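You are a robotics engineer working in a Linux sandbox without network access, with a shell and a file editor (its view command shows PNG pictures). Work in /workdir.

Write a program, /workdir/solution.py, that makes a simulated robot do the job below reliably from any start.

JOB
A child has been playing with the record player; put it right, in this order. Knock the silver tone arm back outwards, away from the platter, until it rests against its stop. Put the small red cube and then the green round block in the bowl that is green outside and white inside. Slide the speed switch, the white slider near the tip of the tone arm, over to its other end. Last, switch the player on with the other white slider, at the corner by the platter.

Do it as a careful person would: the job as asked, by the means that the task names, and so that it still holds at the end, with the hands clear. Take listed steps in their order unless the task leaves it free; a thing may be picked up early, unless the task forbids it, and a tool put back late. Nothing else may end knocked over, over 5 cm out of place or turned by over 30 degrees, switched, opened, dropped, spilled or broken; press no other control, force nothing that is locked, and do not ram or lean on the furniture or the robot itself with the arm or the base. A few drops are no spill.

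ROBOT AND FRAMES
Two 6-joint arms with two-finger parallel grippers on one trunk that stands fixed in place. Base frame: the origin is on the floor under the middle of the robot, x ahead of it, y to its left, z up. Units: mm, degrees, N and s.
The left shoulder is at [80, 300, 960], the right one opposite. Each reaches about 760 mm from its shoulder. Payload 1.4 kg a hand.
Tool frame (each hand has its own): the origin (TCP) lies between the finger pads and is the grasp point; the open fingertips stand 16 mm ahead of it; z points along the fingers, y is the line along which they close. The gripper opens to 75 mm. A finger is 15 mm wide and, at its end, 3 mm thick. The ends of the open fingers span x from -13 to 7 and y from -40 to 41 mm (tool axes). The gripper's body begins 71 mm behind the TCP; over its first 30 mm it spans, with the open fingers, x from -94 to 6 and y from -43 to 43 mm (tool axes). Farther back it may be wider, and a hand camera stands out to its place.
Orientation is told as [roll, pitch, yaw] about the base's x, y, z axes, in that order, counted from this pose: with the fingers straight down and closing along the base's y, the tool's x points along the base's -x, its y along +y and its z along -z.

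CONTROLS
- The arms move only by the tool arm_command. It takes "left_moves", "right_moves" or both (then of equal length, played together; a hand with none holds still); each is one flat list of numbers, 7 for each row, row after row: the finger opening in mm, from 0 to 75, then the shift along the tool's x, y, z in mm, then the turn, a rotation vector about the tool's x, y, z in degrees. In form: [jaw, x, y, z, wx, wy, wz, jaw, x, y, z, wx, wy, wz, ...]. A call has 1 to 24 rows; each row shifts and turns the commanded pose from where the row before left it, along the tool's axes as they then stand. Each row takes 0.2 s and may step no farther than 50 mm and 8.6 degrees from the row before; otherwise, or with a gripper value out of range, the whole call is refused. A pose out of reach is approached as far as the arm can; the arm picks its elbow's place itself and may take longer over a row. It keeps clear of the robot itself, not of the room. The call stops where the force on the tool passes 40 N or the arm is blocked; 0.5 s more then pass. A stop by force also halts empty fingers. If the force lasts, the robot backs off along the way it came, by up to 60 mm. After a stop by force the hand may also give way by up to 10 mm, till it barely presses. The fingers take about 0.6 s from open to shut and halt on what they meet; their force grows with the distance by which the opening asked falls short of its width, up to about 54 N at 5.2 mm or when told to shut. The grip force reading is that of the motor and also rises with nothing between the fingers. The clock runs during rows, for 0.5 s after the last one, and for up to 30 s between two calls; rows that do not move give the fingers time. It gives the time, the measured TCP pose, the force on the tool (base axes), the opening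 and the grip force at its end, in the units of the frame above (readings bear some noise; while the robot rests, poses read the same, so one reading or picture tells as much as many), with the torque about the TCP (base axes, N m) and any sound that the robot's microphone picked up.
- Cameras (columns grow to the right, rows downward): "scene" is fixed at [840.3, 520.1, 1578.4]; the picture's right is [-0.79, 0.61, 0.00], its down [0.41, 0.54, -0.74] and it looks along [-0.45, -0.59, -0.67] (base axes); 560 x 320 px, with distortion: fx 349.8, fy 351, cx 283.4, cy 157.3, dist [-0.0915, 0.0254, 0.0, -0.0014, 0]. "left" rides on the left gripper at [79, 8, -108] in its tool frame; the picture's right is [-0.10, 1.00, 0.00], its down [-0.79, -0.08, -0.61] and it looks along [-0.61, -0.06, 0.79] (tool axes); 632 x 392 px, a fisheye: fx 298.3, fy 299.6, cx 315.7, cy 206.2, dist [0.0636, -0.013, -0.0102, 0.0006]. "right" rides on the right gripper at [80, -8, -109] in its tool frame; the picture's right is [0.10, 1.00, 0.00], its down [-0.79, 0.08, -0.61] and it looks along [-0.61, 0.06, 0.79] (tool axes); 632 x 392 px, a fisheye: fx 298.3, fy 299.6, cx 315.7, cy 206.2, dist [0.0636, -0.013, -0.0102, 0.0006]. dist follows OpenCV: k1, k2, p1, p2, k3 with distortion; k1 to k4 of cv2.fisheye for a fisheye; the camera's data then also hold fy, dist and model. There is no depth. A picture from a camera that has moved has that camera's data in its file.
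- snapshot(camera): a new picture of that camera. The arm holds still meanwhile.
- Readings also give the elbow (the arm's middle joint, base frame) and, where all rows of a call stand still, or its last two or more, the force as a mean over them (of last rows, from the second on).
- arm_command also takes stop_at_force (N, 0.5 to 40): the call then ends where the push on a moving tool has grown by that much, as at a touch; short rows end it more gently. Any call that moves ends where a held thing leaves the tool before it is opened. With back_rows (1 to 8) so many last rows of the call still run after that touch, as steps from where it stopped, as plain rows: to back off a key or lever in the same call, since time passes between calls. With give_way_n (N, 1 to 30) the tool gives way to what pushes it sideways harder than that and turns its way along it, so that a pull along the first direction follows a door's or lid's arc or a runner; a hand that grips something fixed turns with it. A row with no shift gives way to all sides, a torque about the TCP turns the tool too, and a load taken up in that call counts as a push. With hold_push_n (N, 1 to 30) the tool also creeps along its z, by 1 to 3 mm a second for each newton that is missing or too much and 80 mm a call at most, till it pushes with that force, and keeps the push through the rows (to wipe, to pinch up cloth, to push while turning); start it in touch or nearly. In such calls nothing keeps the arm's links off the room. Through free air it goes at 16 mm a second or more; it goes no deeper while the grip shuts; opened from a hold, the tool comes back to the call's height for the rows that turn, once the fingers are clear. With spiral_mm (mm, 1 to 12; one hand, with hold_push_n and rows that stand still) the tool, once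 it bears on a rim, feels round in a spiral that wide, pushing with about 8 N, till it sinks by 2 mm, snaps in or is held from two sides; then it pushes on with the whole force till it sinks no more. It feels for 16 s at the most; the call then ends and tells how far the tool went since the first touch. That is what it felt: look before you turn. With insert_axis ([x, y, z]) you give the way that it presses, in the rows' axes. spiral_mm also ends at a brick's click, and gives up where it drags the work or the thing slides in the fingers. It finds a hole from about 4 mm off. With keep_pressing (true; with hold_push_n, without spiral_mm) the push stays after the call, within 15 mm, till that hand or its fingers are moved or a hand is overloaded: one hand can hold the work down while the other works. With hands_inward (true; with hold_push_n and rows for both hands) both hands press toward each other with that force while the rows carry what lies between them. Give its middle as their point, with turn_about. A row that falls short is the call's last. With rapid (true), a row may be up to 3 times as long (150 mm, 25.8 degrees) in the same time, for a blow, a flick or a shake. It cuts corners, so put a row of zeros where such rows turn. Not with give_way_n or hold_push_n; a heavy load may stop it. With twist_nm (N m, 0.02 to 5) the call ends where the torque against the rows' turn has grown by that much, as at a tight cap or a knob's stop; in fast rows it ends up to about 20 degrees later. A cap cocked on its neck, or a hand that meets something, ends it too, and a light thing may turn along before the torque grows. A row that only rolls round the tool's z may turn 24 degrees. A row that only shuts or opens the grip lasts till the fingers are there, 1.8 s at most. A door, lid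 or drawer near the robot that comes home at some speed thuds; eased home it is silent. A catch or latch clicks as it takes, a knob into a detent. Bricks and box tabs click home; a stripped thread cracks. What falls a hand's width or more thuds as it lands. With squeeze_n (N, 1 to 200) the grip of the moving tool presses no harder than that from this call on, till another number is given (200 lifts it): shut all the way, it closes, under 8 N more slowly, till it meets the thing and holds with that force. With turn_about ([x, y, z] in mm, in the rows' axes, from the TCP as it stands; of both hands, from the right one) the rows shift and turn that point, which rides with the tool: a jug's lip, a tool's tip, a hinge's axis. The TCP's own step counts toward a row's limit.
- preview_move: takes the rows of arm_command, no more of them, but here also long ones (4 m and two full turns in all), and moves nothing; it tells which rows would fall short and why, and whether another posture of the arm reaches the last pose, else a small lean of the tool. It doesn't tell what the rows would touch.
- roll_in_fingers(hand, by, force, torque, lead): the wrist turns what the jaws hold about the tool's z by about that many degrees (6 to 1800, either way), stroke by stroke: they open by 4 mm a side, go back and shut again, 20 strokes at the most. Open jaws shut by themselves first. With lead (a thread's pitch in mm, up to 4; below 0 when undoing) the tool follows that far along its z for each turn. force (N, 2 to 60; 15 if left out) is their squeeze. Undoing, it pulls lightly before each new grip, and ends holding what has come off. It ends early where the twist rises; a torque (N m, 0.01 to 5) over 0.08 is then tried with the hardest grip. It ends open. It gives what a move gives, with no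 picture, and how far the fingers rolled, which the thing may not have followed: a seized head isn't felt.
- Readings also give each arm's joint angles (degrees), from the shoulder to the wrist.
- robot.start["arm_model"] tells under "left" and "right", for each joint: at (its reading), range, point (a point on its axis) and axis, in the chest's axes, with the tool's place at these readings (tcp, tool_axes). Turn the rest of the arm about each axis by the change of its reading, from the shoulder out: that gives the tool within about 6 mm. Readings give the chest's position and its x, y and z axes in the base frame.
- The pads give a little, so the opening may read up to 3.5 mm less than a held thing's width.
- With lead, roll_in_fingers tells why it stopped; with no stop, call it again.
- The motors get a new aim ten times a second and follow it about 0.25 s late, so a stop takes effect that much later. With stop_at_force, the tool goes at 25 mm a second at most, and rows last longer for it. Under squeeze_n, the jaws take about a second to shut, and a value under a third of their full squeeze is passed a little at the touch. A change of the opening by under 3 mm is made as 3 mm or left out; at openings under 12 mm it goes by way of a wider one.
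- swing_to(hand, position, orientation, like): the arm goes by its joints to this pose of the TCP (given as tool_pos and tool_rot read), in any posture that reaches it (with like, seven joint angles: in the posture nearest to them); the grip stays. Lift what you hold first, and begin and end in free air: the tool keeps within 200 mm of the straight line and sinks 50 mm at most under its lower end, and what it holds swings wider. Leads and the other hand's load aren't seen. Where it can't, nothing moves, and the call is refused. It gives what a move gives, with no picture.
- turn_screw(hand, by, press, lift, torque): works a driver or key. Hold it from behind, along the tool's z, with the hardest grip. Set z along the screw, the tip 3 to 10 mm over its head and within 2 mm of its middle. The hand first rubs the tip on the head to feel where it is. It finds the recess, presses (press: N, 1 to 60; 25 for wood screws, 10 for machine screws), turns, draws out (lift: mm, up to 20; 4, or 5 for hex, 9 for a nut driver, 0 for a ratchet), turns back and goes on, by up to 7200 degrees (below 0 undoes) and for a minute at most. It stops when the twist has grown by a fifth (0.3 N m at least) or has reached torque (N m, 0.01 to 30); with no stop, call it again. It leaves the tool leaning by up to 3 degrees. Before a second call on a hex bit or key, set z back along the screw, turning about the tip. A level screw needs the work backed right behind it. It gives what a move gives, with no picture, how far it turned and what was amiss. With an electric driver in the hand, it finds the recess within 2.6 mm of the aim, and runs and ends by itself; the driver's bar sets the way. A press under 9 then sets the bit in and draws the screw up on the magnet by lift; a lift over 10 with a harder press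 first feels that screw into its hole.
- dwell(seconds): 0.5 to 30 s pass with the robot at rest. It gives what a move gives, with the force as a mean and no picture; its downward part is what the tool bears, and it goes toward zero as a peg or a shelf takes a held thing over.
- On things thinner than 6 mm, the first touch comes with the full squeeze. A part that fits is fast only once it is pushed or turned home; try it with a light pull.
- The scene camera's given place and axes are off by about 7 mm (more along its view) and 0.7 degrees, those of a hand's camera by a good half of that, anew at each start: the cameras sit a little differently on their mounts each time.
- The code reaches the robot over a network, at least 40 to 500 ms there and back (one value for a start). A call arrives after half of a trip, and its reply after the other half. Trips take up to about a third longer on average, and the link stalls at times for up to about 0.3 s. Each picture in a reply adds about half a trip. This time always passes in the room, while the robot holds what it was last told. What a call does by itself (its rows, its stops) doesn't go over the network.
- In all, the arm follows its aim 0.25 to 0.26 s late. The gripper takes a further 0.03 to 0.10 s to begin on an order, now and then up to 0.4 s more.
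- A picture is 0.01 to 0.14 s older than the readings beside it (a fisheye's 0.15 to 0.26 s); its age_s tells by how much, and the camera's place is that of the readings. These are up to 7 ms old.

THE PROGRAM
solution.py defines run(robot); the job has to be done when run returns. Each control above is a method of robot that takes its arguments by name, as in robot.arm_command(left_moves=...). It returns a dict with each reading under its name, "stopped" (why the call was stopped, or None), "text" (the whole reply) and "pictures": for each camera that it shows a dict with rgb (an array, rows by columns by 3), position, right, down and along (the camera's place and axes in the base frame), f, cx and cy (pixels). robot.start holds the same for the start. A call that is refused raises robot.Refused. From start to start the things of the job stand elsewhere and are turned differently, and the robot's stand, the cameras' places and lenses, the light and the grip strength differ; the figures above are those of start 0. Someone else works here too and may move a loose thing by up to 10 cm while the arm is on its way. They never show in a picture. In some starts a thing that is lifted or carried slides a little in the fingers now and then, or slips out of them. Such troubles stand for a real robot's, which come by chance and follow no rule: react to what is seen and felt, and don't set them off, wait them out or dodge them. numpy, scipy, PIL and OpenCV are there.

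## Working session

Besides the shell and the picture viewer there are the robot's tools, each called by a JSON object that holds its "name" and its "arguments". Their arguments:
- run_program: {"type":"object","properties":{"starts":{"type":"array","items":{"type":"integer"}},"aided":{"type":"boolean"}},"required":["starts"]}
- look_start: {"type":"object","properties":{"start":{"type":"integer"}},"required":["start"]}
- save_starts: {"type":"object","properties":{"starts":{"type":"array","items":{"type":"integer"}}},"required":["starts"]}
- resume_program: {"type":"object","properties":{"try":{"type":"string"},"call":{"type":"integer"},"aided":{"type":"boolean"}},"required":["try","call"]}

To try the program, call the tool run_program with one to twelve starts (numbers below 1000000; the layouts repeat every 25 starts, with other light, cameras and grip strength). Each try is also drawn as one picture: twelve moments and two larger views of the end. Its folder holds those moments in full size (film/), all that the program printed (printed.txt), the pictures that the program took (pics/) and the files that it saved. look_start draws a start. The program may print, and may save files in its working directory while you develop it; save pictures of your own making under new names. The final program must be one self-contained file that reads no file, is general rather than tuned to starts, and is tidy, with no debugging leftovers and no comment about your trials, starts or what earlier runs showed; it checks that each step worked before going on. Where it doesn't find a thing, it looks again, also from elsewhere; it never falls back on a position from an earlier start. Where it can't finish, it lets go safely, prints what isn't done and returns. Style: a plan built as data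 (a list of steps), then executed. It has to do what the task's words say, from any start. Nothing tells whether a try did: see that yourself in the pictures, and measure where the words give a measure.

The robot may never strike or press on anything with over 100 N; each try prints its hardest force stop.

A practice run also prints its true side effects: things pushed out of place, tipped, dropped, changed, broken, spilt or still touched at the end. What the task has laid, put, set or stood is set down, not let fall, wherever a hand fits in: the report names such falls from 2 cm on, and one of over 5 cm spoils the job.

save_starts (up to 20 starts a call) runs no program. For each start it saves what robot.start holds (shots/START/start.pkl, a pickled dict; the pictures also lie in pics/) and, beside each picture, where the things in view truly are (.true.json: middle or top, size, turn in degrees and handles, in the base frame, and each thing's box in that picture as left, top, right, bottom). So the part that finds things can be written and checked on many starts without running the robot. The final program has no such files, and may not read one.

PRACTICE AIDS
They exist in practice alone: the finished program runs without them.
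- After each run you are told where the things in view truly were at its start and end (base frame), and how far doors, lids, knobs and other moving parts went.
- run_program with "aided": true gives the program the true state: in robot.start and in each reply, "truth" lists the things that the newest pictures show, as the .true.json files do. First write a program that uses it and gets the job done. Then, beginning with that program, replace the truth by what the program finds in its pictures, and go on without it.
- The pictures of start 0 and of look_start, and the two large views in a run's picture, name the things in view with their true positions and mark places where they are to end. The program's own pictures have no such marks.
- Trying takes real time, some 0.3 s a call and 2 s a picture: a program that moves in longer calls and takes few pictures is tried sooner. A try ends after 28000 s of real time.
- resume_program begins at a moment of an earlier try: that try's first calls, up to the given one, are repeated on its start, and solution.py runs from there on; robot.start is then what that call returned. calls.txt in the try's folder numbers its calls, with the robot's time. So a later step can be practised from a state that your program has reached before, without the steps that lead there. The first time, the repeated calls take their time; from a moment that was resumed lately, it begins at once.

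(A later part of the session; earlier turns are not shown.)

{"name": "resume_program", "arguments": {"try": "013_start26", "call": 74, "aided": true}}

```text
start 26: the program ran to its end; ended at 485 s after 112 calls; force stops 0; side effects: bowl was pushed out of place; picture: runs/014_start26/film.png
truly, at the start (base frame, mm): record player tone arm middle [723.0, -109.0, 896.0], turned to 22.0 degrees (shut 0.0, open 47.0); cube block middle [697.0, 14.0, 898.0], turned 110.0 degrees; cereal bowl middle [560.0, -327.0, 832.0], turned 92.0 degrees; round block middle [633.0, 118.0, 913.0], turned -157.0 degrees; record player speed switch middle [546.0, -67.0, 872.0], slid to 16.0 (shut 0.0, open 16.0); record player power switch middle [572.0, 218.0, 872.0], slid to 0.0 (shut 0.0, open 16.0); cassette recorder record button middle [547.0, -443.0, 856.0], slid to -0.0 (shut 0.0, open 3.0); cassette recorder rewind button middle [544.0, -472.0, 856.0], slid to -0.0 (shut 0.0, open 3.0); cassette recorder play button middle [541.0, -502.0, 856.0], slid to -0.0 (shut 0.0, open 3.0); cassette recorder stop button middle [538.0, -532.0, 856.0], slid to -0.0 (shut 0.0, open 3.0); cassette recorder eject button middle [536.0, -562.0, 856.0], slid to -0.0 (shut 0.0, open 3.0); cassette recorder middle [646.0, -512.0, 825.0], turned -95.0 degrees; cassette recorder lid middle [660.0, -513.0, 856.0], turned to 0.4 degrees (shut 0.0, open 95.0); sideboard tape top drawer middle [628.0, -407.0, 659.0], slid to 0.0 (shut 0.0, open 350.0); record player platter middle [699.0, 66.0, 875.0], turned to -0.0 degrees (shut 0.0, open 360.0); vinyl record middle [774.0, -313.0, 799.0], turned -65.0 degrees
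truly, at the end (base frame, mm): record player tone arm middle [715.0, -137.0, 896.0], turned to 0.0 degrees (shut 0.0, open 47.0); cube block middle [676.0, -336.0, 822.0], turned -10.0 degrees; cereal bowl middle [663.0, -338.0, 833.0], turned 87.0 degrees; round block middle [1003.0, 233.0, 817.0], turned 90.0 degrees; record player speed switch middle [546.0, -67.0, 872.0], slid to 16.0 (shut 0.0, open 16.0); record player power switch middle [572.0, 218.0, 872.0], slid to 0.0 (shut 0.0, open 16.0); cassette recorder record button middle [547.0, -443.0, 856.0], slid to -0.0 (shut 0.0, open 3.0); cassette recorder rewind button middle [544.0, -472.0, 856.0], slid to -0.0 (shut 0.0, open 3.0); cassette recorder play button middle [541.0, -502.0, 856.0], slid to -0.0 (shut 0.0, open 3.0); cassette recorder stop button middle [538.0, -532.0, 856.0], slid to -0.0 (shut 0.0, open 3.0); cassette recorder eject button middle [536.0, -562.0, 856.0], slid to -0.0 (shut 0.0, open 3.0); cassette recorder lid middle [660.0, -513.0, 856.0], turned to 0.4 degrees (shut 0.0, open 95.0); cassette recorder middle [646.0, -512.0, 825.0], turned -95.0 degrees; record player platter middle [699.0, 66.0, 875.0], turned to 35.6 degrees (shut 0.0, open 360.0); vinyl record middle [780.0, -314.0, 799.0], turned -66.0 degrees; record player middle [695.0, 26.0, 843.0], turned -95.0 degrees
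truly, parts that move: record player tone arm turns from 0 (shut) to 47 (open) degrees: 22 at the start, -0 to 22 on the way, 0 at the end; record player speed switch slides from 0 (shut) to 16 (open) mm: 16 at the start, 16 to 16 on the way, 16 at the end; record player power switch slides from 0 (shut) to 16 (open) mm: 0 at the start, 0 to 0 on the way, 0 at the end; cassette recorder record button slides from 0 (shut) to 3 (open) mm: -0 at the start, -0 to -0 on the way, -0 at the end; cassette recorder rewind button slides from 0 (shut) to 3 (open) mm: -0 at the start, -0 to -0 on the way, -0 at the end; cassette recorder play button slides from 0 (shut) to 3 (open) mm: -0 at the start, -0 to -0 on the way, -0 at the end; cassette recorder stop button slides from 0 (shut) to 3 (open) mm: -0 at the start, -0 to -0 on the way, -0 at the end; cassette recorder eject button slides from 0 (shut) to 3 (open) mm: -0 at the start, -0 to -0 on the way, -0 at the end
32 Trouble: the hand could not be lined up with its work.
66 Trouble: the left arm stopped: injected slip.
88 Trouble: no hand can get there.
94 Trouble: no hand can get there.
96 Trouble: no hand can get there.
98 Trouble: no hand can get there.
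100 Trouble: no hand can get there.
102 Trouble: no hand can get there.
104 Trouble: no hand can get there.
106 Trouble: no hand can get there.
107 Not done: put the green round block in the bowl.
107 Not done: slide the speed switch to its other end.
107 Not done: switch the player on.
107 pics 42 cpu 66
```

```bash
cd /workdir && awk -F'|' '$1>=4 && $1<=56' runs/014_start26/log.txt | grep -v 'look#' | sed 's/\.[0-9]\([],]\)/\1/g; s/gre\[[^ ]* up[^ ]*//; s/speed.*//; s/arm[-0-9.]* //; s/plan plan_//' | cut -c1-110 | awk 'NR<12 || NR>36'
```

```text
4|203    sees bowl[-98,-400,-6]  red[-113,-276,-55]y32 up1.00
4|203 >>> Done: knock the tone back to its stop.
4|203 grasp cost 125.3 turn 0 r[-116,-278,-43]h46 t36 2.0s
5|211   move r [-128,-291,41]h46 t36 miss [-0,0,-2] F[-4,0,-0] w44.0
6|211    sees bowl[-43,-346,-6] red[-113,-273,-55]y33 up1.00 
6|211 grasp cost 155.2 turn 0 r[-115,-275,-43]h47 t48 2.0s
7|216   move r [-115,-275,1]h47 t48 miss [0,-0,-0] F[-0,-0,2] w44.0
8|216    sees red[-117,-281,-55]y39 up1.00
8|216 grasp cost 116.4 turn 0 r[-120,-282,-43]h25 t44 3.6s
9|223   move r [-120,-282,1]h25 t44 miss [-1,2,-0] F[4,0,-0] w44.0
10|223    sees red[-114,-273,-56]y31 up1.00 
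27|281   move r [-116,-275,0]h45 t52 miss [-2,-1,-4] F[-4,0,0] w44.0
28|281    sees red[-119,-282,-55]y39 up1.00
28|281 grasp cost 114.8 turn 0 r[-122,-283,-43]h25 t48 3.8s
29|288   move r [-122,-283,1]h25 t48 miss [-1,1,-2] F[3,0,-2] w44.0
30|288    sees red[-114,-273,-56]y33 up1.00 
30|288 grasp cost 157.3 turn 0 r[-116,-275,-44]h47 t52 2.0s
31|293   move r [-116,-275,0]h47 t52 miss [-0,-0,-2] F[-5,0,0] w44.0
32|293    sees red[-119,-283,-55]y40 up1.00
32|293 >>> Trouble: the hand could not be lined up with its work.
33|298   move r [-180,-296,138]h16 t20 miss [-1,0,-2] F[-4,-1,-2] w75.1
34|298    sees bowl[-28,-373,-5]  red[-115,-278,-55]y30 up1.00 
34|298 grasp cost 115.1 turn 0 r[-117,-280,-43]h44 t36 2.1s
35|304   move r [-117,-280,1]h44 t36 miss [-1,-0,-1] F[-0,0,2] w44.0
36|304    sees bowl[-25,-371,-3] red[-114,-276,-55]y32 up1.00 
36|304 grasp cost 122.5 turn 0 r[-116,-278,-43]h46 t36 2.2s
37|311   move r [-116,-278,-43]h46 t36 miss [1,-1,3] F[-0,-0,2] w44.0
38|316   move r [-116,-278,-43]h46 t36 miss [2,-1,4] F[-0,-1,4] w44.0
39|321   move r [-116,-278,-43]h46 t36 miss [1,-1,2] F[-0,-2,4] w44.0
40|323   jaws 0 [-114,-279,-42]h46 t37 F[-3,-0,3] w29.2
41|325   move r [-114,-279,-12]h46 t37 miss [-4,-0,-8] F[-0,-0,-2] w29.2
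41|325 bowl_drop cost 2.0 turn 0 r[-4,-369,-31]h5 t37 0.3s
42|330   move r [-28,-372,54]h5 t37 miss [-7,17,-7] F[-8,1,-1] w29.2
43|330   grip [0,-0,2] level 37
43|330    sees
44|335   move r [-93,-372,154]h5 t28 miss [-4,2,-8] F[-7,0,-3] w29.2
45|335   grip [0,0,-0] level 37
45|335    sees bowl[-5,-404,-1]  
45|335 bowl_drop cost 2.3 turn 0 r[14,-403,-31]h2 t37 0.2s
46|339   move r [-8,-404,53]h2 t37 miss [-1,2,-7] F[-4,0,0] w29.2
47|339   grip [0,0,-0] level 36
47|339    sees bowl[-3,-403,-1]
47|339 bowl_drop cost 1.4 turn 0 r[10,-402,-34]h2 t36 0.1s
48|345   move r [10,-402,-24]h2 t36 miss [-6,1,-7] F[-5,1,1] w28.9
50|353   move r [10,-402,-24]h2 t36 miss [-2,0,-5] F[-2,1,0] w28.9
52|361   move r [10,-402,-24]h2 t36 miss [-0,1,-0] F[-0,-0,2] w28.9
53|364   move r [10,-402,-38]h2 t36 miss [6,1,10] F[5,-0,4] w28.9
54|365   relax [16,-400,-26]h2 t37 F[-2,-0,-0] w28.9
55|367   jaws 47 [17,-399,-23]h2 t37 F[-1,0,-0] w47.0
56|371   move r [-10,-400,61]h2 t37 miss [1,0,-3] F[-0,0,-2] w47.0
```

View /workdir/runs/014_start26/film.png

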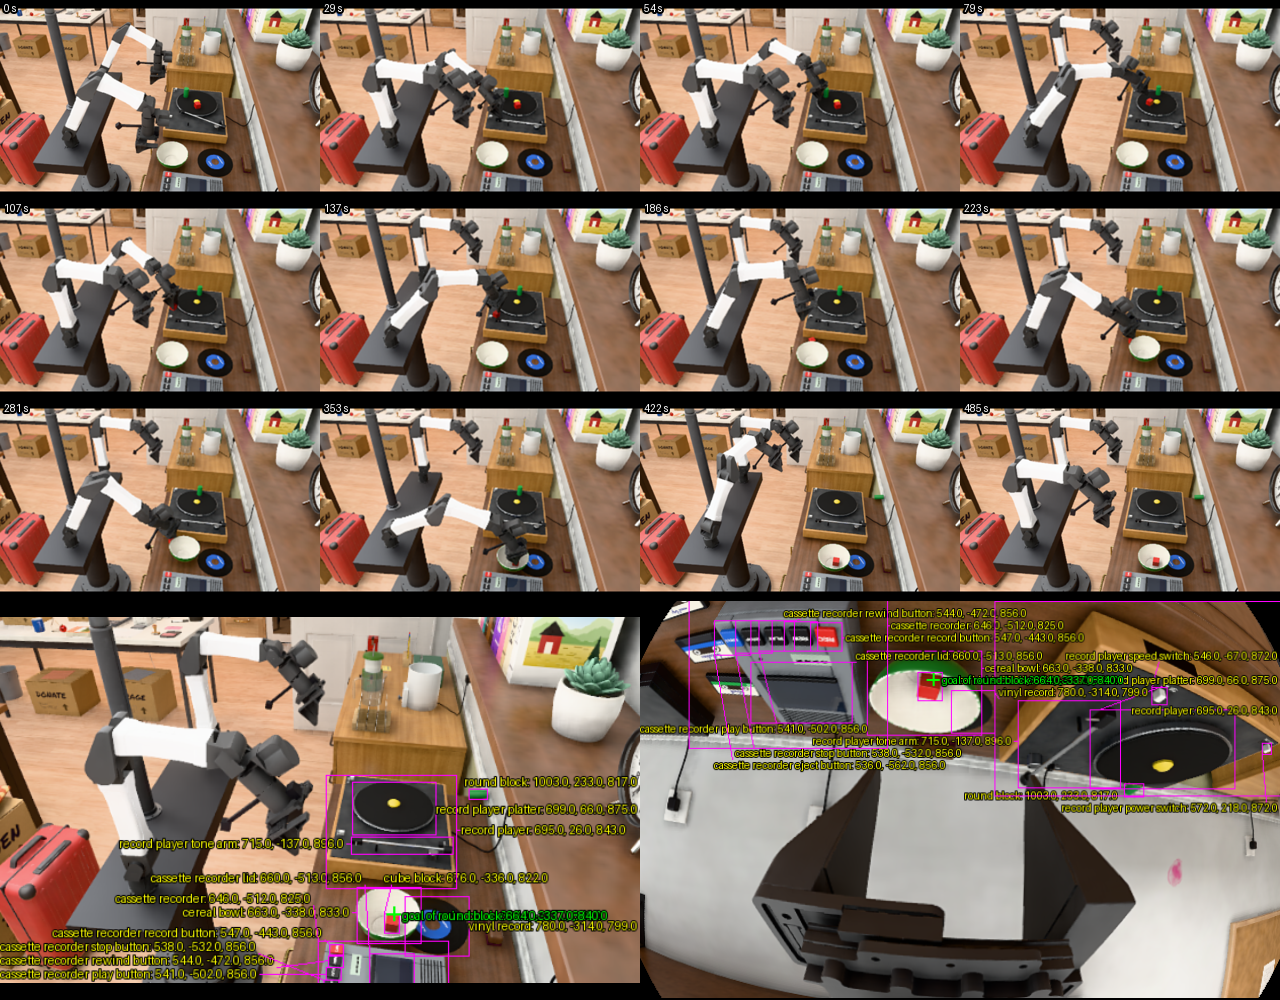

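```bash
cd /workdir && cat build.sh && wc -l src/*.py && cat src/10_model.py src/40_plan.py
```

```text
cd /workdir; cat src/[1-5]0_*.py > tmp/sol.py; cp tmp/sol.py solution.py; [ "$1" = final ] || cat src/90_debug.py $@ >> solution.py
  371 src/10_model.py
  342 src/20_vision.py
  201 src/30_hand.py
  192 src/40_plan.py
  353 src/50_job.py
   71 src/90_debug.py
   11 src/95_slip.py
   19 src/96_lying.py
   59 src/base0.py
   40 src/e1.py
 1659 total
"""Put the record player right: tone arm, two blocks, speed switch, power switch.

The scene camera finds the player roughly. After that each picture of a hand
camera is fitted to a model of the player, which tells where the hand truly is
and where the loose things stand. The steps of the job are listed in PLAN.

Units are mm, degrees and N. Poses are 4x4 matrices, singly or stacked. Unless
told otherwise they are in the player's frame: the origin is on the platter's
axis at its lower face, x points to the player's back, y to the left, z up.
"""
from collections import Counter
from dataclasses import dataclass, field, replace
from functools import partial
from itertools import product
from typing import Callable, NamedTuple

import cv2
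import numpy as np
from numpy.linalg import inv
from scipy.spatial.transform import Rotation, Slerp


class Trouble(Exception):
    """Something did not go as planned; the step may be tried again."""


class Missing(Trouble):
    """A thing is nowhere to be seen, so that trying again is of no use."""


# ------------------------------------------------------------------ geometry

X, Y, Z = np.eye(3)


def norm(vectors):
    return np.linalg.norm(vectors, axis=-1)


def unit(vectors):
    return vectors / (norm(vectors)[..., None] + 1e-12)


def dot(first, second):
    return np.sum(first * second, axis=-1)


def compass(angle):
    """Level unit vectors at the given bearings."""
    angle = np.radians(angle)
    return np.stack([np.cos(angle), np.sin(angle), 0 * angle], axis=-1)


def bearing(vectors):
    return np.degrees(np.arctan2(vectors[..., 1], vectors[..., 0]))


def frame(position=(0, 0, 0), turn=(0, 0, 0)):
    """Poses from positions and rotation vectors."""
    position, turn = np.broadcast_arrays(position, np.radians(turn))
    shape = position.shape[:-1]
    rotation = Rotation.from_rotvec(turn.reshape(-1, 3).copy()).as_matrix()
    pose = np.zeros(shape + (4, 4))
    pose[..., :3, :3] = rotation.reshape(shape + (3, 3))
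    pose[..., :3, 3] = position
    pose[..., 3, 3] = 1
    return pose


def about(axis, angle, position=(0, 0, 0)):
    return frame(position, np.multiply.outer(angle, axis))


def place(pose):
    return pose[..., :3, 3]


def turn_of(pose):
    """The rotation vectors of poses."""
    turn = Rotation.from_matrix(pose[..., :3, :3].reshape(-1, 3, 3)).as_rotvec()
    return np.degrees(turn).reshape(pose.shape[:-2] + (3,))


def apply(pose, points):
    """Carry a list of points through each of the poses."""
    return points @ pose[..., :3, :3].swapaxes(-1, -2) + pose[..., None, :3, 3]


def grid(*axes):
    """All combinations of the values, as one flat array for each axis."""
    return [values.ravel() for values in np.meshgrid(*axes, indexing="ij")]


def rings(*sections, count=32):
    """Points on level circles round the z axis, each given as (radius, height)."""
    around = compass(np.arange(count) * 360 / count)
    return np.vstack([radius * around + height * Z for radius, height in sections])


def box_corners(size, centre=(0, 0, 0)):
    return np.array(list(product((-0.5, 0.5), repeat=3))) * size + centre


def glide(waypoints, stride):
    """Poses along the waypoints, a stride apart at most, easing in and out."""
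    waypoints = np.array(waypoints)
    legs = inv(waypoints[:-1]) @ waypoints[1:]
    strides = np.maximum(norm(place(legs)) / stride, norm(turn_of(legs)) / 5)
    marks = np.r_[0, np.cumsum(strides + 1e-6)]
    count = int(marks[-1] * np.pi / 2) + 2
    at = marks[-1] * (1 - np.cos(np.linspace(0, np.pi, count + 1))) / 2
    turns = Slerp(marks, Rotation.from_matrix(waypoints[:, :3, :3]))(at).as_rotvec()
    places = np.stack([np.interp(at, marks, axis) for axis in place(waypoints).T], axis=-1)
    return frame(places, np.degrees(turns))


# ----------------------------------------------------------------- the robot

ARM_BASES = {"left": (60, 300, 960), "right": (60, -300, 960)}  # base frame
SHOULDER, UPPER_ARM, FOREARM, WRIST_LINK = 20, 264, 252.3, 74.1
TCP_FROM_WRIST = np.array([44.2, 0, 166.2])
LONGEST_SPAN = 513  # from shoulder to wrist, with the elbow all but straight
JOINT_LIMITS = np.array([145, 115, 160, 100, 85, 115])
STIFFNESS = np.array([80, 80, 80, 10, 10, 10])  # N m per radian
FRICTION_LAG = np.array([0.24, 0.8, 0.38, 0.37, 0.24, 0.27])
WIDE_OPEN = 75

# The edge of the +y finger as the hand camera sees it, with y counted from its pad.
FINGER_EDGE = np.array([(-35.2, 0, -22), (-7, 0, 18.3), (5.1, 0, 17.2), (7.1, 1.7, 15.9),
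                        (7.2, 6.4, -11.5), (7.4, 23.1, -51.4), (8.7, 21.8, -54.5)])
FINGERTIP = np.array([6, 0, 17])  # the lowest corner of a tilted finger


def forward_kinematics(joints):
    """Tool poses, counted from the arm's base, for joint angles."""
    q = np.moveaxis(joints, -1, 0)
    return (about(Z, q[0]) @ about(Y, q[1], SHOULDER * X) @ about(Y, q[2], UPPER_ARM * Z)
            @ about(Y, q[3], FOREARM * Z) @ about(-X, q[4], WRIST_LINK * Z)
            @ about(Z, q[5]) @ frame(TCP_FROM_WRIST))


def inverse_kinematics(tool):
    """The joint angles that come nearest to tool poses, and the reach to spare there."""
    across, ahead = tool[..., :3, 0], tool[..., :3, 2]
    wrist = place(tool) - tool[..., :3, :3] @ TCP_FROM_WRIST
    outward = compass(bearing(wrist))
    sideways = np.cross(Z, outward)
    link = unit(ahead - dot(ahead, sideways)[..., None] * sideways)
    reach = wrist - WRIST_LINK * link - SHOULDER * outward
    span = np.clip(norm(reach), 100, LONGEST_SPAN)
    elbow = np.arccos((span**2 - UPPER_ARM**2 - FOREARM**2) / (2 * UPPER_ARM * FOREARM))
    shoulder = (np.arctan2(dot(reach, outward), reach[..., 2])
                - np.arcsin(FOREARM * np.sin(elbow) / span))
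    bend = np.pi - np.arctan2(dot(link, outward), -link[..., 2]) - shoulder - elbow
    unrolled = np.cross(sideways, link)
    roll = np.arctan2(dot(np.cross(unrolled, across), ahead), dot(unrolled, across))
    joints = np.degrees(np.stack([np.radians(bearing(wrist)), shoulder, elbow, bend,
                                  np.arcsin(dot(ahead, sideways)), roll], axis=-1))
    slack = np.min(JOINT_LIMITS - np.abs(joints), axis=-1)
    return (np.clip(joints, -JOINT_LIMITS, JOINT_LIMITS),
            np.minimum(LONGEST_SPAN - norm(reach), 3 * slack))


def pointing(position, heading, tilt):
    """Tool poses with the fingers tilted from straight down toward a heading."""
    return about(Z, heading, position) @ about(Y, 180 - np.asarray(tilt))


def raised(tool, rise):
    """Tool poses lifted and, above the deck, drawn back so that they stay within reach."""
    backward = unit(np.cross(Z, tool[..., :3, 1]))
    above = np.clip(tool[..., 2, 3:] + rise - 10, 0, rise)
    return frame(rise * Z + 0.55 * above * backward) @ tool


def both_fingers(points, opening):
    return [(points + opening / 2 * Y) * (1, side, 1) for side in (-1, 1)]


def finger_points(opening):
    """Points along the edges of each finger, in the tool's frame."""
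    points = [(x, y, z) for z in (17, 10, 3, -4, -12, -22, -32, -43, -55)
              for x in (7, np.interp(z, (-55, 17), (-62, -7)))
              for y in (0, np.interp(z, (-52, -12, 17), (23, 6.5, 2)))]
    return both_fingers(np.array(points), opening)


# Balls (x, y, z, radius) that cover the palm, the camera and its stalk, in the tool's frame.
WRIST_BALLS = np.array([(x, y, -64, 7) for x in (0, -35, -75) for y in (-45, -15, 15, 45)]
                       + [(x, 0, -112, 12) for x in (0, 20, 40, 60)]
                       + [(80, y, -108, 19) for y in (-8, 8)])


# ------------------------------------------------------------------- colours

def brightness(rgb):
    return rgb.max(axis=-1)


def whiteness(rgb):
    return rgb.min(axis=-1)


def is_grey(rgb):
    return whiteness(rgb) > 0.68 * brightness(rgb) - 7


def is_white(rgb):
    return whiteness(rgb) > np.maximum(0.6 * brightness(rgb), 60)


def is_wood(rgb):
    red, green, blue = np.moveaxis(rgb, -1, 0)
    return (blue < 0.72 * red) & (green > 0.42 * red) & (green < 0.95 * red)


def is_yellow(rgb):
    red, green, blue = np.moveaxis(rgb, -1, 0)
    return (green > 0.7 * red) & (red > 0.85 * green) & (blue < 0.55 * green - 10)


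def is_red(rgb):
    return brightness(rgb[..., 1:]) < 0.45 * rgb[..., 0] - 8


def is_green(rgb):
    red, green, blue = np.moveaxis(rgb, -1, 0)
    return (red < 0.65 * green - 10) & (blue < 0.85 * green)


# ---------------------------------------------------------------- the things

TABLE, DECK, MAT = -70, -3, 15  # heights of the surfaces that things stand on
PLATTER_RADIUS = 124.7
ARM_PIVOT = np.array([110, -200, 0])
TUBE_HEIGHT = 29.5
BOWL_RADIUS, BOWL_RIM, BOWL_DEPTH = 74.6, -1.5, 61


class Solid(NamedTuple):
    """A box or an upright drum, centred on its frame."""
    size: tuple
    round: bool = False

    @property
    def corners(self):
        radius, _, half = np.divide(self.size, 2)
        return rings((radius, -half), (radius, half), count=20) if self.round \
            else box_corners(self.size)

    def distance(self, pose, points):
        local = np.abs((points - place(pose)) @ pose[:3, :3])
        if self.round:
            local[..., 0], local[..., 1] = norm(local[..., :2]), 0
        beyond = local - np.divide(self.size, 2)
        return norm(np.maximum(beyond, 0)) + np.minimum(beyond.max(axis=-1), 0)


class Block(NamedTuple):
    name: str
    solid: Solid
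    has_colour: Callable


class Slider(NamedTuple):
    name: str
    ends: tuple  # the knob's y at either end of its slot

    def toward(self, end):
        return np.sign(end - np.mean(self.ends))


CUBE = Block("red cube", Solid((29.2, 29.2, 30)), is_red)
ROUND_BLOCK = Block("green round block", Solid((30, 30, 60), True), is_green)
SPEED = Slider("speed switch", (-146, -130))
POWER = Slider("power switch", (140, 124))  # off, on
TONE_ARM, BOWL = "tone arm", "bowl"
CASE, CASE_POSE = Solid((340, 420, DECK - TABLE)), frame((0, -40, (DECK + TABLE) / 2))
KNOB = Solid((12.8, 9.6, 11))


def knob_place(y):
    return np.multiply.outer(y, Y) + (-140.3, 0, 4)


def tone_arm_frame(angle):
    """On the pivot, x along the tube and y toward the stop, which is at angle 0."""
    return about(Z, 180 - angle, ARM_PIVOT)


def surface_under(point):
    """The name and height of what a thing at this place stands on."""
    if norm(point[:2]) < PLATTER_RADIUS:
        return "platter", MAT
    if CASE.distance(CASE_POSE, np.r_[point[:2], DECK - 1]) < 0:
        return "deck", DECK
    return "table", TABLE


def bowl_floor(radius):
    """The height of the bowl's inside, counted from its rim."""
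    return np.maximum(6 - np.sqrt(np.maximum(BOWL_RADIUS**2 - radius**2, 36)), -BOWL_DEPTH)


@dataclass
class Scene:
    """What is known of the things that can move."""
    arm_angle: float = None
    bowl: np.ndarray = None  # the middle of its rim
    blocks: dict = field(default_factory=dict)  # Block: pose of its middle
    in_bowl: set = field(default_factory=set)
    lost: dict = field(default_factory=dict)  # Block: where it left the fingers
    knobs: dict = field(default_factory=dict)  # Slider: y of its knob

    def whereabouts(self, thing):
        """The best place to look for a thing."""
        if thing in self.blocks:
            return place(self.blocks[thing])
        if thing == BOWL:
            return np.array([-100, -340, 0]) if self.bowl is None else self.bowl
        if thing == TONE_ARM:
            return place(tone_arm_frame(15) @ frame(140 * X))
        if isinstance(thing, Slider):
            return knob_place(np.mean(thing.ends))
        return self.lost.get(thing, np.zeros(3))

    def on_platter(self):
        return [block for block, pose in self.blocks.items()
                if surface_under(place(pose))[0] == "platter"]

    def turned(self, angle):
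        """The scene as it would be after turning the platter."""
        riders = {block: about(Z, angle) @ self.blocks[block] for block in self.on_platter()}
        return replace(self, blocks={**self.blocks, **riders})

    def solids(self):
        yield "table", Solid((4000, 4000, 100)), frame((TABLE - 50) * Z)
        yield "deck", CASE, CASE_POSE
        yield "platter", Solid((250, 250, MAT), True), frame(MAT / 2 * Z)
        yield "spindle cap", Solid((37, 37, 10), True), frame(MAT * Z)
        yield "spindle cap", Solid((24, 24, 22), True), frame(MAT * Z)
        yield "arm rest", Solid((8, 8, 24), True), frame((-40, -200, 9))
        yield "arm base", Solid((70, 90, 50)), frame((120, -180, 20))
        if self.arm_angle is not None:
            arm = tone_arm_frame(self.arm_angle)
            yield TONE_ARM, Solid((190, 9, 9)), arm @ frame((95, 0, TUBE_HEIGHT))
            yield TONE_ARM, Solid((34, 14, 14)), arm @ frame((203, 0, 26))
            yield TONE_ARM, Solid((4, 24, 4)), arm @ frame((203, 17, 32))
        for slider, y in self.knobs.items():
            yield slider, KNOB, frame(knob_place(y))
        for block, pose in self.blocks.items():
            yield block, block.solid, pose

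    def distance(self, points, ignore=()):
        """How far each of the points is from the nearest thing."""
        gaps = [solid.distance(pose, points) for name, solid, pose in self.solids()
                if name not in ignore]
        if self.bowl is not None and BOWL not in ignore:
            radius, height = norm((points - self.bowl)[..., :2]), points[..., 2] - self.bowl[2]
            gaps.append(np.where(height > 0, np.hypot(radius - BOWL_RADIUS, height),
                                 np.abs(np.hypot(radius, height - 6) - BOWL_RADIUS)))
        return np.min(gaps, axis=0)

    def room(self, tool, opening, touching=(), load=()):
        """The free space round a hand; its fingers and their load may touch some things."""
        front = np.vstack([*finger_points(opening), *load])
        back = self.distance(apply(tool, WRIST_BALLS[:, :3])) - WRIST_BALLS[:, 3]
        return np.minimum(self.distance(apply(tool, front), touching).min(axis=-1),
                          back.min(axis=-1))


# ------------------------------------------------ choosing where a hand works

TILTS = np.arange(20, 63, 4)
HOVER, BOWL_HOVER = 45, 85  # heights over the work from which a hand takes its last look
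SLIDER_OPENING = 32
RELAY_COST, LAST_RESORT = 3, 100
RELAY_SPOTS = np.vstack([152 * compass(np.arange(215, 256, 8)), 170 * compass(np.array([222, 230]))])


class Option(NamedTuple):
    """One way for a hand to start on a piece of work, and how awkward that is."""
    cost: float = np.inf
    hand: Hand = None
    pose: np.ndarray = None
    opening: float = 0
    rise: float = HOVER
    path: tuple = ()  # poses to follow from there


def cheapest(options):
    return min(options, key=lambda option: option.cost, default=Option())


def tightness(margin, ample):
    """A cost that is nil for an ample margin, and infinite where there is none."""
    return np.where(margin > 0, 10 * np.maximum(1 - margin / ample, 0)**2, np.inf)


def tilt_of(tool):
    return np.degrees(np.arccos(-tool[..., 2, 2]))


def rate(hand, scene, poses, opening, touching, load=(), rise=HOVER):
    """The cost of coming down to each pose, by reach, room and posture."""
    stations = np.array([raised(poses, rise * part) for part in (0, 0.2, 0.45, 0.7, 1)])
    joints, spare = hand.solve(stations)
    cost = (tightness(spare.min(axis=0), 16) + (joints[0, :, 4] / 25)**2
            + ((tilt_of(poses) - 30) / 25)**2 + 1.5 * ~hand.is_near(stations[-1], 14, 3))
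    able = np.isfinite(cost)
    if able.any():
        room = scene.room(stations[:, able], opening, touching, load)
        margin = np.min(room.T - (1, 1, 2, 3, 5), axis=1)
        brushing = LAST_RESORT + 10 * tightness(margin + 10, 10)
        cost[able] += np.minimum(tightness(margin, 11), brushing)
    return cost


def choose(hand, scene, poses, opening, touching, extra=0, load=(), rise=HOVER):
    cost = rate(hand, scene, poses, opening, touching, load, rise) + extra
    return Option(cost.min(), hand, poses[cost.argmin()], opening, rise)


def fingertip_at(position, heading, tilt):
    return pointing(position, heading, tilt) @ frame(-FINGERTIP)


def plan_tone_arm_push(hand, scene):
    """Shut fingers on the platter's side of the tone arm, and their way to its stop."""
    def beside(angle, length, gap, heading, tilt):
        tips = np.stack(np.broadcast_arrays(length, -gap, 19.0), axis=-1)
        return fingertip_at(apply(tone_arm_frame(angle), tips), heading, tilt)

    angle = scene.arm_angle
    length, gap, heading, tilt = grid((140, 165, 192), (16, 22, 30, 40), range(-30, 41, 10), TILTS)
    extra = (gap / 30)**2 + ((heading + angle / 2) / 25)**2 + (192 - length) / 25
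    poses = beside(angle, length, gap, heading, tilt)
    cost = rate(hand, scene, poses, 0, ["platter"]) + extra
    for part in (0.5, 1):
        cost += 0.5 * rate(hand, scene, beside(angle * (1 - part), length, 4, heading, tilt),
                           0, ["platter", TONE_ARM], rise=HOVER * part)
    best = cost.argmin()
    gaps = np.arange(40.0, -10, -1)
    ends = beside(0, length[best], gaps, heading[best], tilt[best])
    touch = gaps[np.argmax(Scene(arm_angle=0).room(ends, 0) < 0.5)]
    path = [beside(angle * left, length[best], np.array([touch - 7 * (1 - left)]),
                   heading[best], tilt[best])[0] for left in (1, 0.5, 0)]
    return Option(cost[best], hand, poses[best], path=path)


def plan_platter_stroke(turn, hand, scene):
    """A fingertip on the mat, and the arc along which it drags the platter round."""
    radius, start, tilt = grid((106, 90, 74, 58), range(0, 360, 8), TILTS)
    cost, path = (106 - radius) / 16, []
    for part in np.linspace(0, 1, 7):
        tips = radius[:, None] * compass(start + turn * part) + MAT * Z
        path.append(fingertip_at(tips, hand.heading_to(tips), tilt))
    cost = cost + sum(rate(hand, scene.turned(turn * index / 6), path[index], 0, ["platter"])
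                      for index in (0, 3, 6))
    poses = np.array(path)[:, cost.argmin()]
    return Option(cost.min(), hand, poses[0], path=poses[1:])


def plan_slide(slider, end, hand, scene):
    """Open fingers astride a knob, and their way to the end of its slot."""
    way = slider.toward(end)
    play = (SLIDER_OPENING - KNOB.size[1]) / 2
    heading, tilt = grid(range(-12, 13, 4), TILTS)

    def astride(y):
        return fingertip_at(np.array([knob_place(y)[0] - 1, y, DECK + 2]), heading, tilt)

    poses, ends = astride(scene.knobs[slider] + 2 * way), astride(end + (play + 2) * way)
    cost = (heading / 8)**2 + sum(rate(hand, scene, each, SLIDER_OPENING, ["deck", slider])
                                  for each in (poses, ends))
    best = cost.argmin()
    return Option(cost[best], hand, poses[best], SLIDER_OPENING, path=[ends[best]])


def plan_grasp(block, onward, hand, scene):
    """A grasp near a block's top; onward[hand] is the cost of going on from it at each tilt."""
    pose = scene.blocks[block]
    half = (apply(pose, block.solid.corners) - place(pose))[:, 2].max()
    natural = hand.heading_to(place(pose))
    if block.solid.round and abs(pose[2, 2]) > 0.7:
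        sides = [(natural + np.arange(-50, 51, 10), np.zeros(11), block.solid.size[0])]
    else:
        skew = np.array([-14, -7, 0, 7, 14])
        axis = bearing(pose[:3, 1]) + 90
        sides = [(axis + 90 * quarter + skew, (skew / 10)**2, block.solid.size[2 * (quarter % 2)])
                 for quarter in range(4) if compass(axis + 90 * quarter) @ compass(natural) > 0.3]
    options = []
    for (headings, misfit, width), (lift, play) in product(sides, ((0, 24), (6, 15))):
        heading, tilt = grid(headings, TILTS)
        middle = place(pose) + max(half - 14, 6 + lift) * Z - 3 * compass(heading)
        extra = np.add.outer(misfit, onward[hand]).ravel() + 2 * (width > 40) + lift / 3
        options.append(choose(hand, scene, pointing(middle, heading, tilt),
                              min(width + play, WIDE_OPEN),
                              [block, surface_under(place(pose))[0]], extra))
    return cheapest(options)


def level_tilt(grip):
    """The tool's tilt at which the gripped block is as level as it was when taken."""
    tilts = np.arange(0, 80)
    return tilts[np.abs((pointing(Z, 0, tilts) @ grip)[:, 2, :3]).max(axis=1).argmax()]


def carrying_over(spots, heading, tilt, grip):
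    """Tool poses that put the middle of the gripped block at the spots."""
    return pointing(spots, heading, tilt) @ frame(-place(grip))


def plan_bowl_drop(hand, scene):
    """The pose in which the gripped block just rests in the bowl."""
    block, grip, load = hand.held, hand.grip, hand.load[0]
    natural = hand.heading_to(scene.bowl)
    ahead, aside, swing, lean = grid(range(-36, 37, 6), range(-36, 37, 12), (-15, 0, 15),
                                     (-16, -8, 0))
    offsets = np.outer(ahead, compass(natural)) + np.outer(aside, compass(natural + 90))
    poses = carrying_over(scene.bowl + offsets, natural + swing, level_tilt(grip) + lean, grip)
    corners = apply(poses, load) - scene.bowl
    sink = np.min(corners[..., 2] - bowl_floor(norm(corners[..., :2])), axis=1)
    if scene.in_bowl or block.solid.round:
        extra = (norm(offsets) / 9)**2 + (lean / 4)**2
    else:  # the far side, so that the flat of the bowl is left to the tall block
        extra = (norm(offsets - 24 * compass(natural)) / 7)**2 + (lean / 8)**2
    off_the_floor = load + 12 * poses[-1, 2, :3]
    return choose(hand, scene, frame(np.outer(-sink, Z)) @ poses, hand.width + 18, ["table"],
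                  extra, [off_the_floor], BOWL_HOVER)


def plan_deck_drop(taker, hand, scene):
    """The pose in which the gripped block stands on the deck, where the taker can grasp it."""
    block, grip, load = hand.held, hand.grip, hand.load[0]
    spots, headings = range(len(RELAY_SPOTS)), range(-180, 180, 10)
    spot, heading, lean = grid(spots, headings, (-4, 0, 4, 8))
    poses = carrying_over(RELAY_SPOTS[spot], heading, level_tilt(grip) + lean, grip)
    poses[:, 2, 3] += DECK - apply(poses, load)[..., 2].min(axis=1)
    there, facing, tilt = grid(spots, headings, TILTS)
    grasps = pointing(RELAY_SPOTS[there] + poses[1, 2, 3] * Z - 3 * compass(facing), facing, tilt)
    taking = rate(taker, scene, grasps, 54, ["deck"]).reshape(len(spots), 4, 9, -1).min(axis=(1, 3))
    if block.solid.round and abs((poses[1] @ grip)[2, 2]) > 0.7:
        taking[:] = taking.min(axis=1, keepdims=True)
    extra = taking[spot, heading // 10 % 9] + (lean / 2.5)**2
    return choose(hand, scene, poses, hand.width + 24, ["deck"], extra, [load])


def onward_costs(hands, scene):
    """For each hand and tilt of a grasp, roughly the cost of getting the block to the bowl."""
    def reaching(hand, spots, rise):
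        poses = pointing(spots[:, None], hand.heading_to(spots)[:, None], TILTS)
        return tightness(hand.solve(raised(poses, rise))[1] - 4, 16)

    costs = {}
    for hand, other in zip(hands, hands[::-1]):
        direct = reaching(hand, scene.bowl[None], BOWL_HOVER)[0] + (np.maximum(TILTS - 44, 0) / 6)**2
        giving, taking = (reaching(each, RELAY_SPOTS + 30 * Z, HOVER) for each in (hand, other))
        relayed = np.min(giving + taking[:, TILTS <= 52].min(axis=1, keepdims=True), axis=0)
        costs[hand] = direct if other is hand else np.minimum(direct, relayed + RELAY_COST)
    return costs
```

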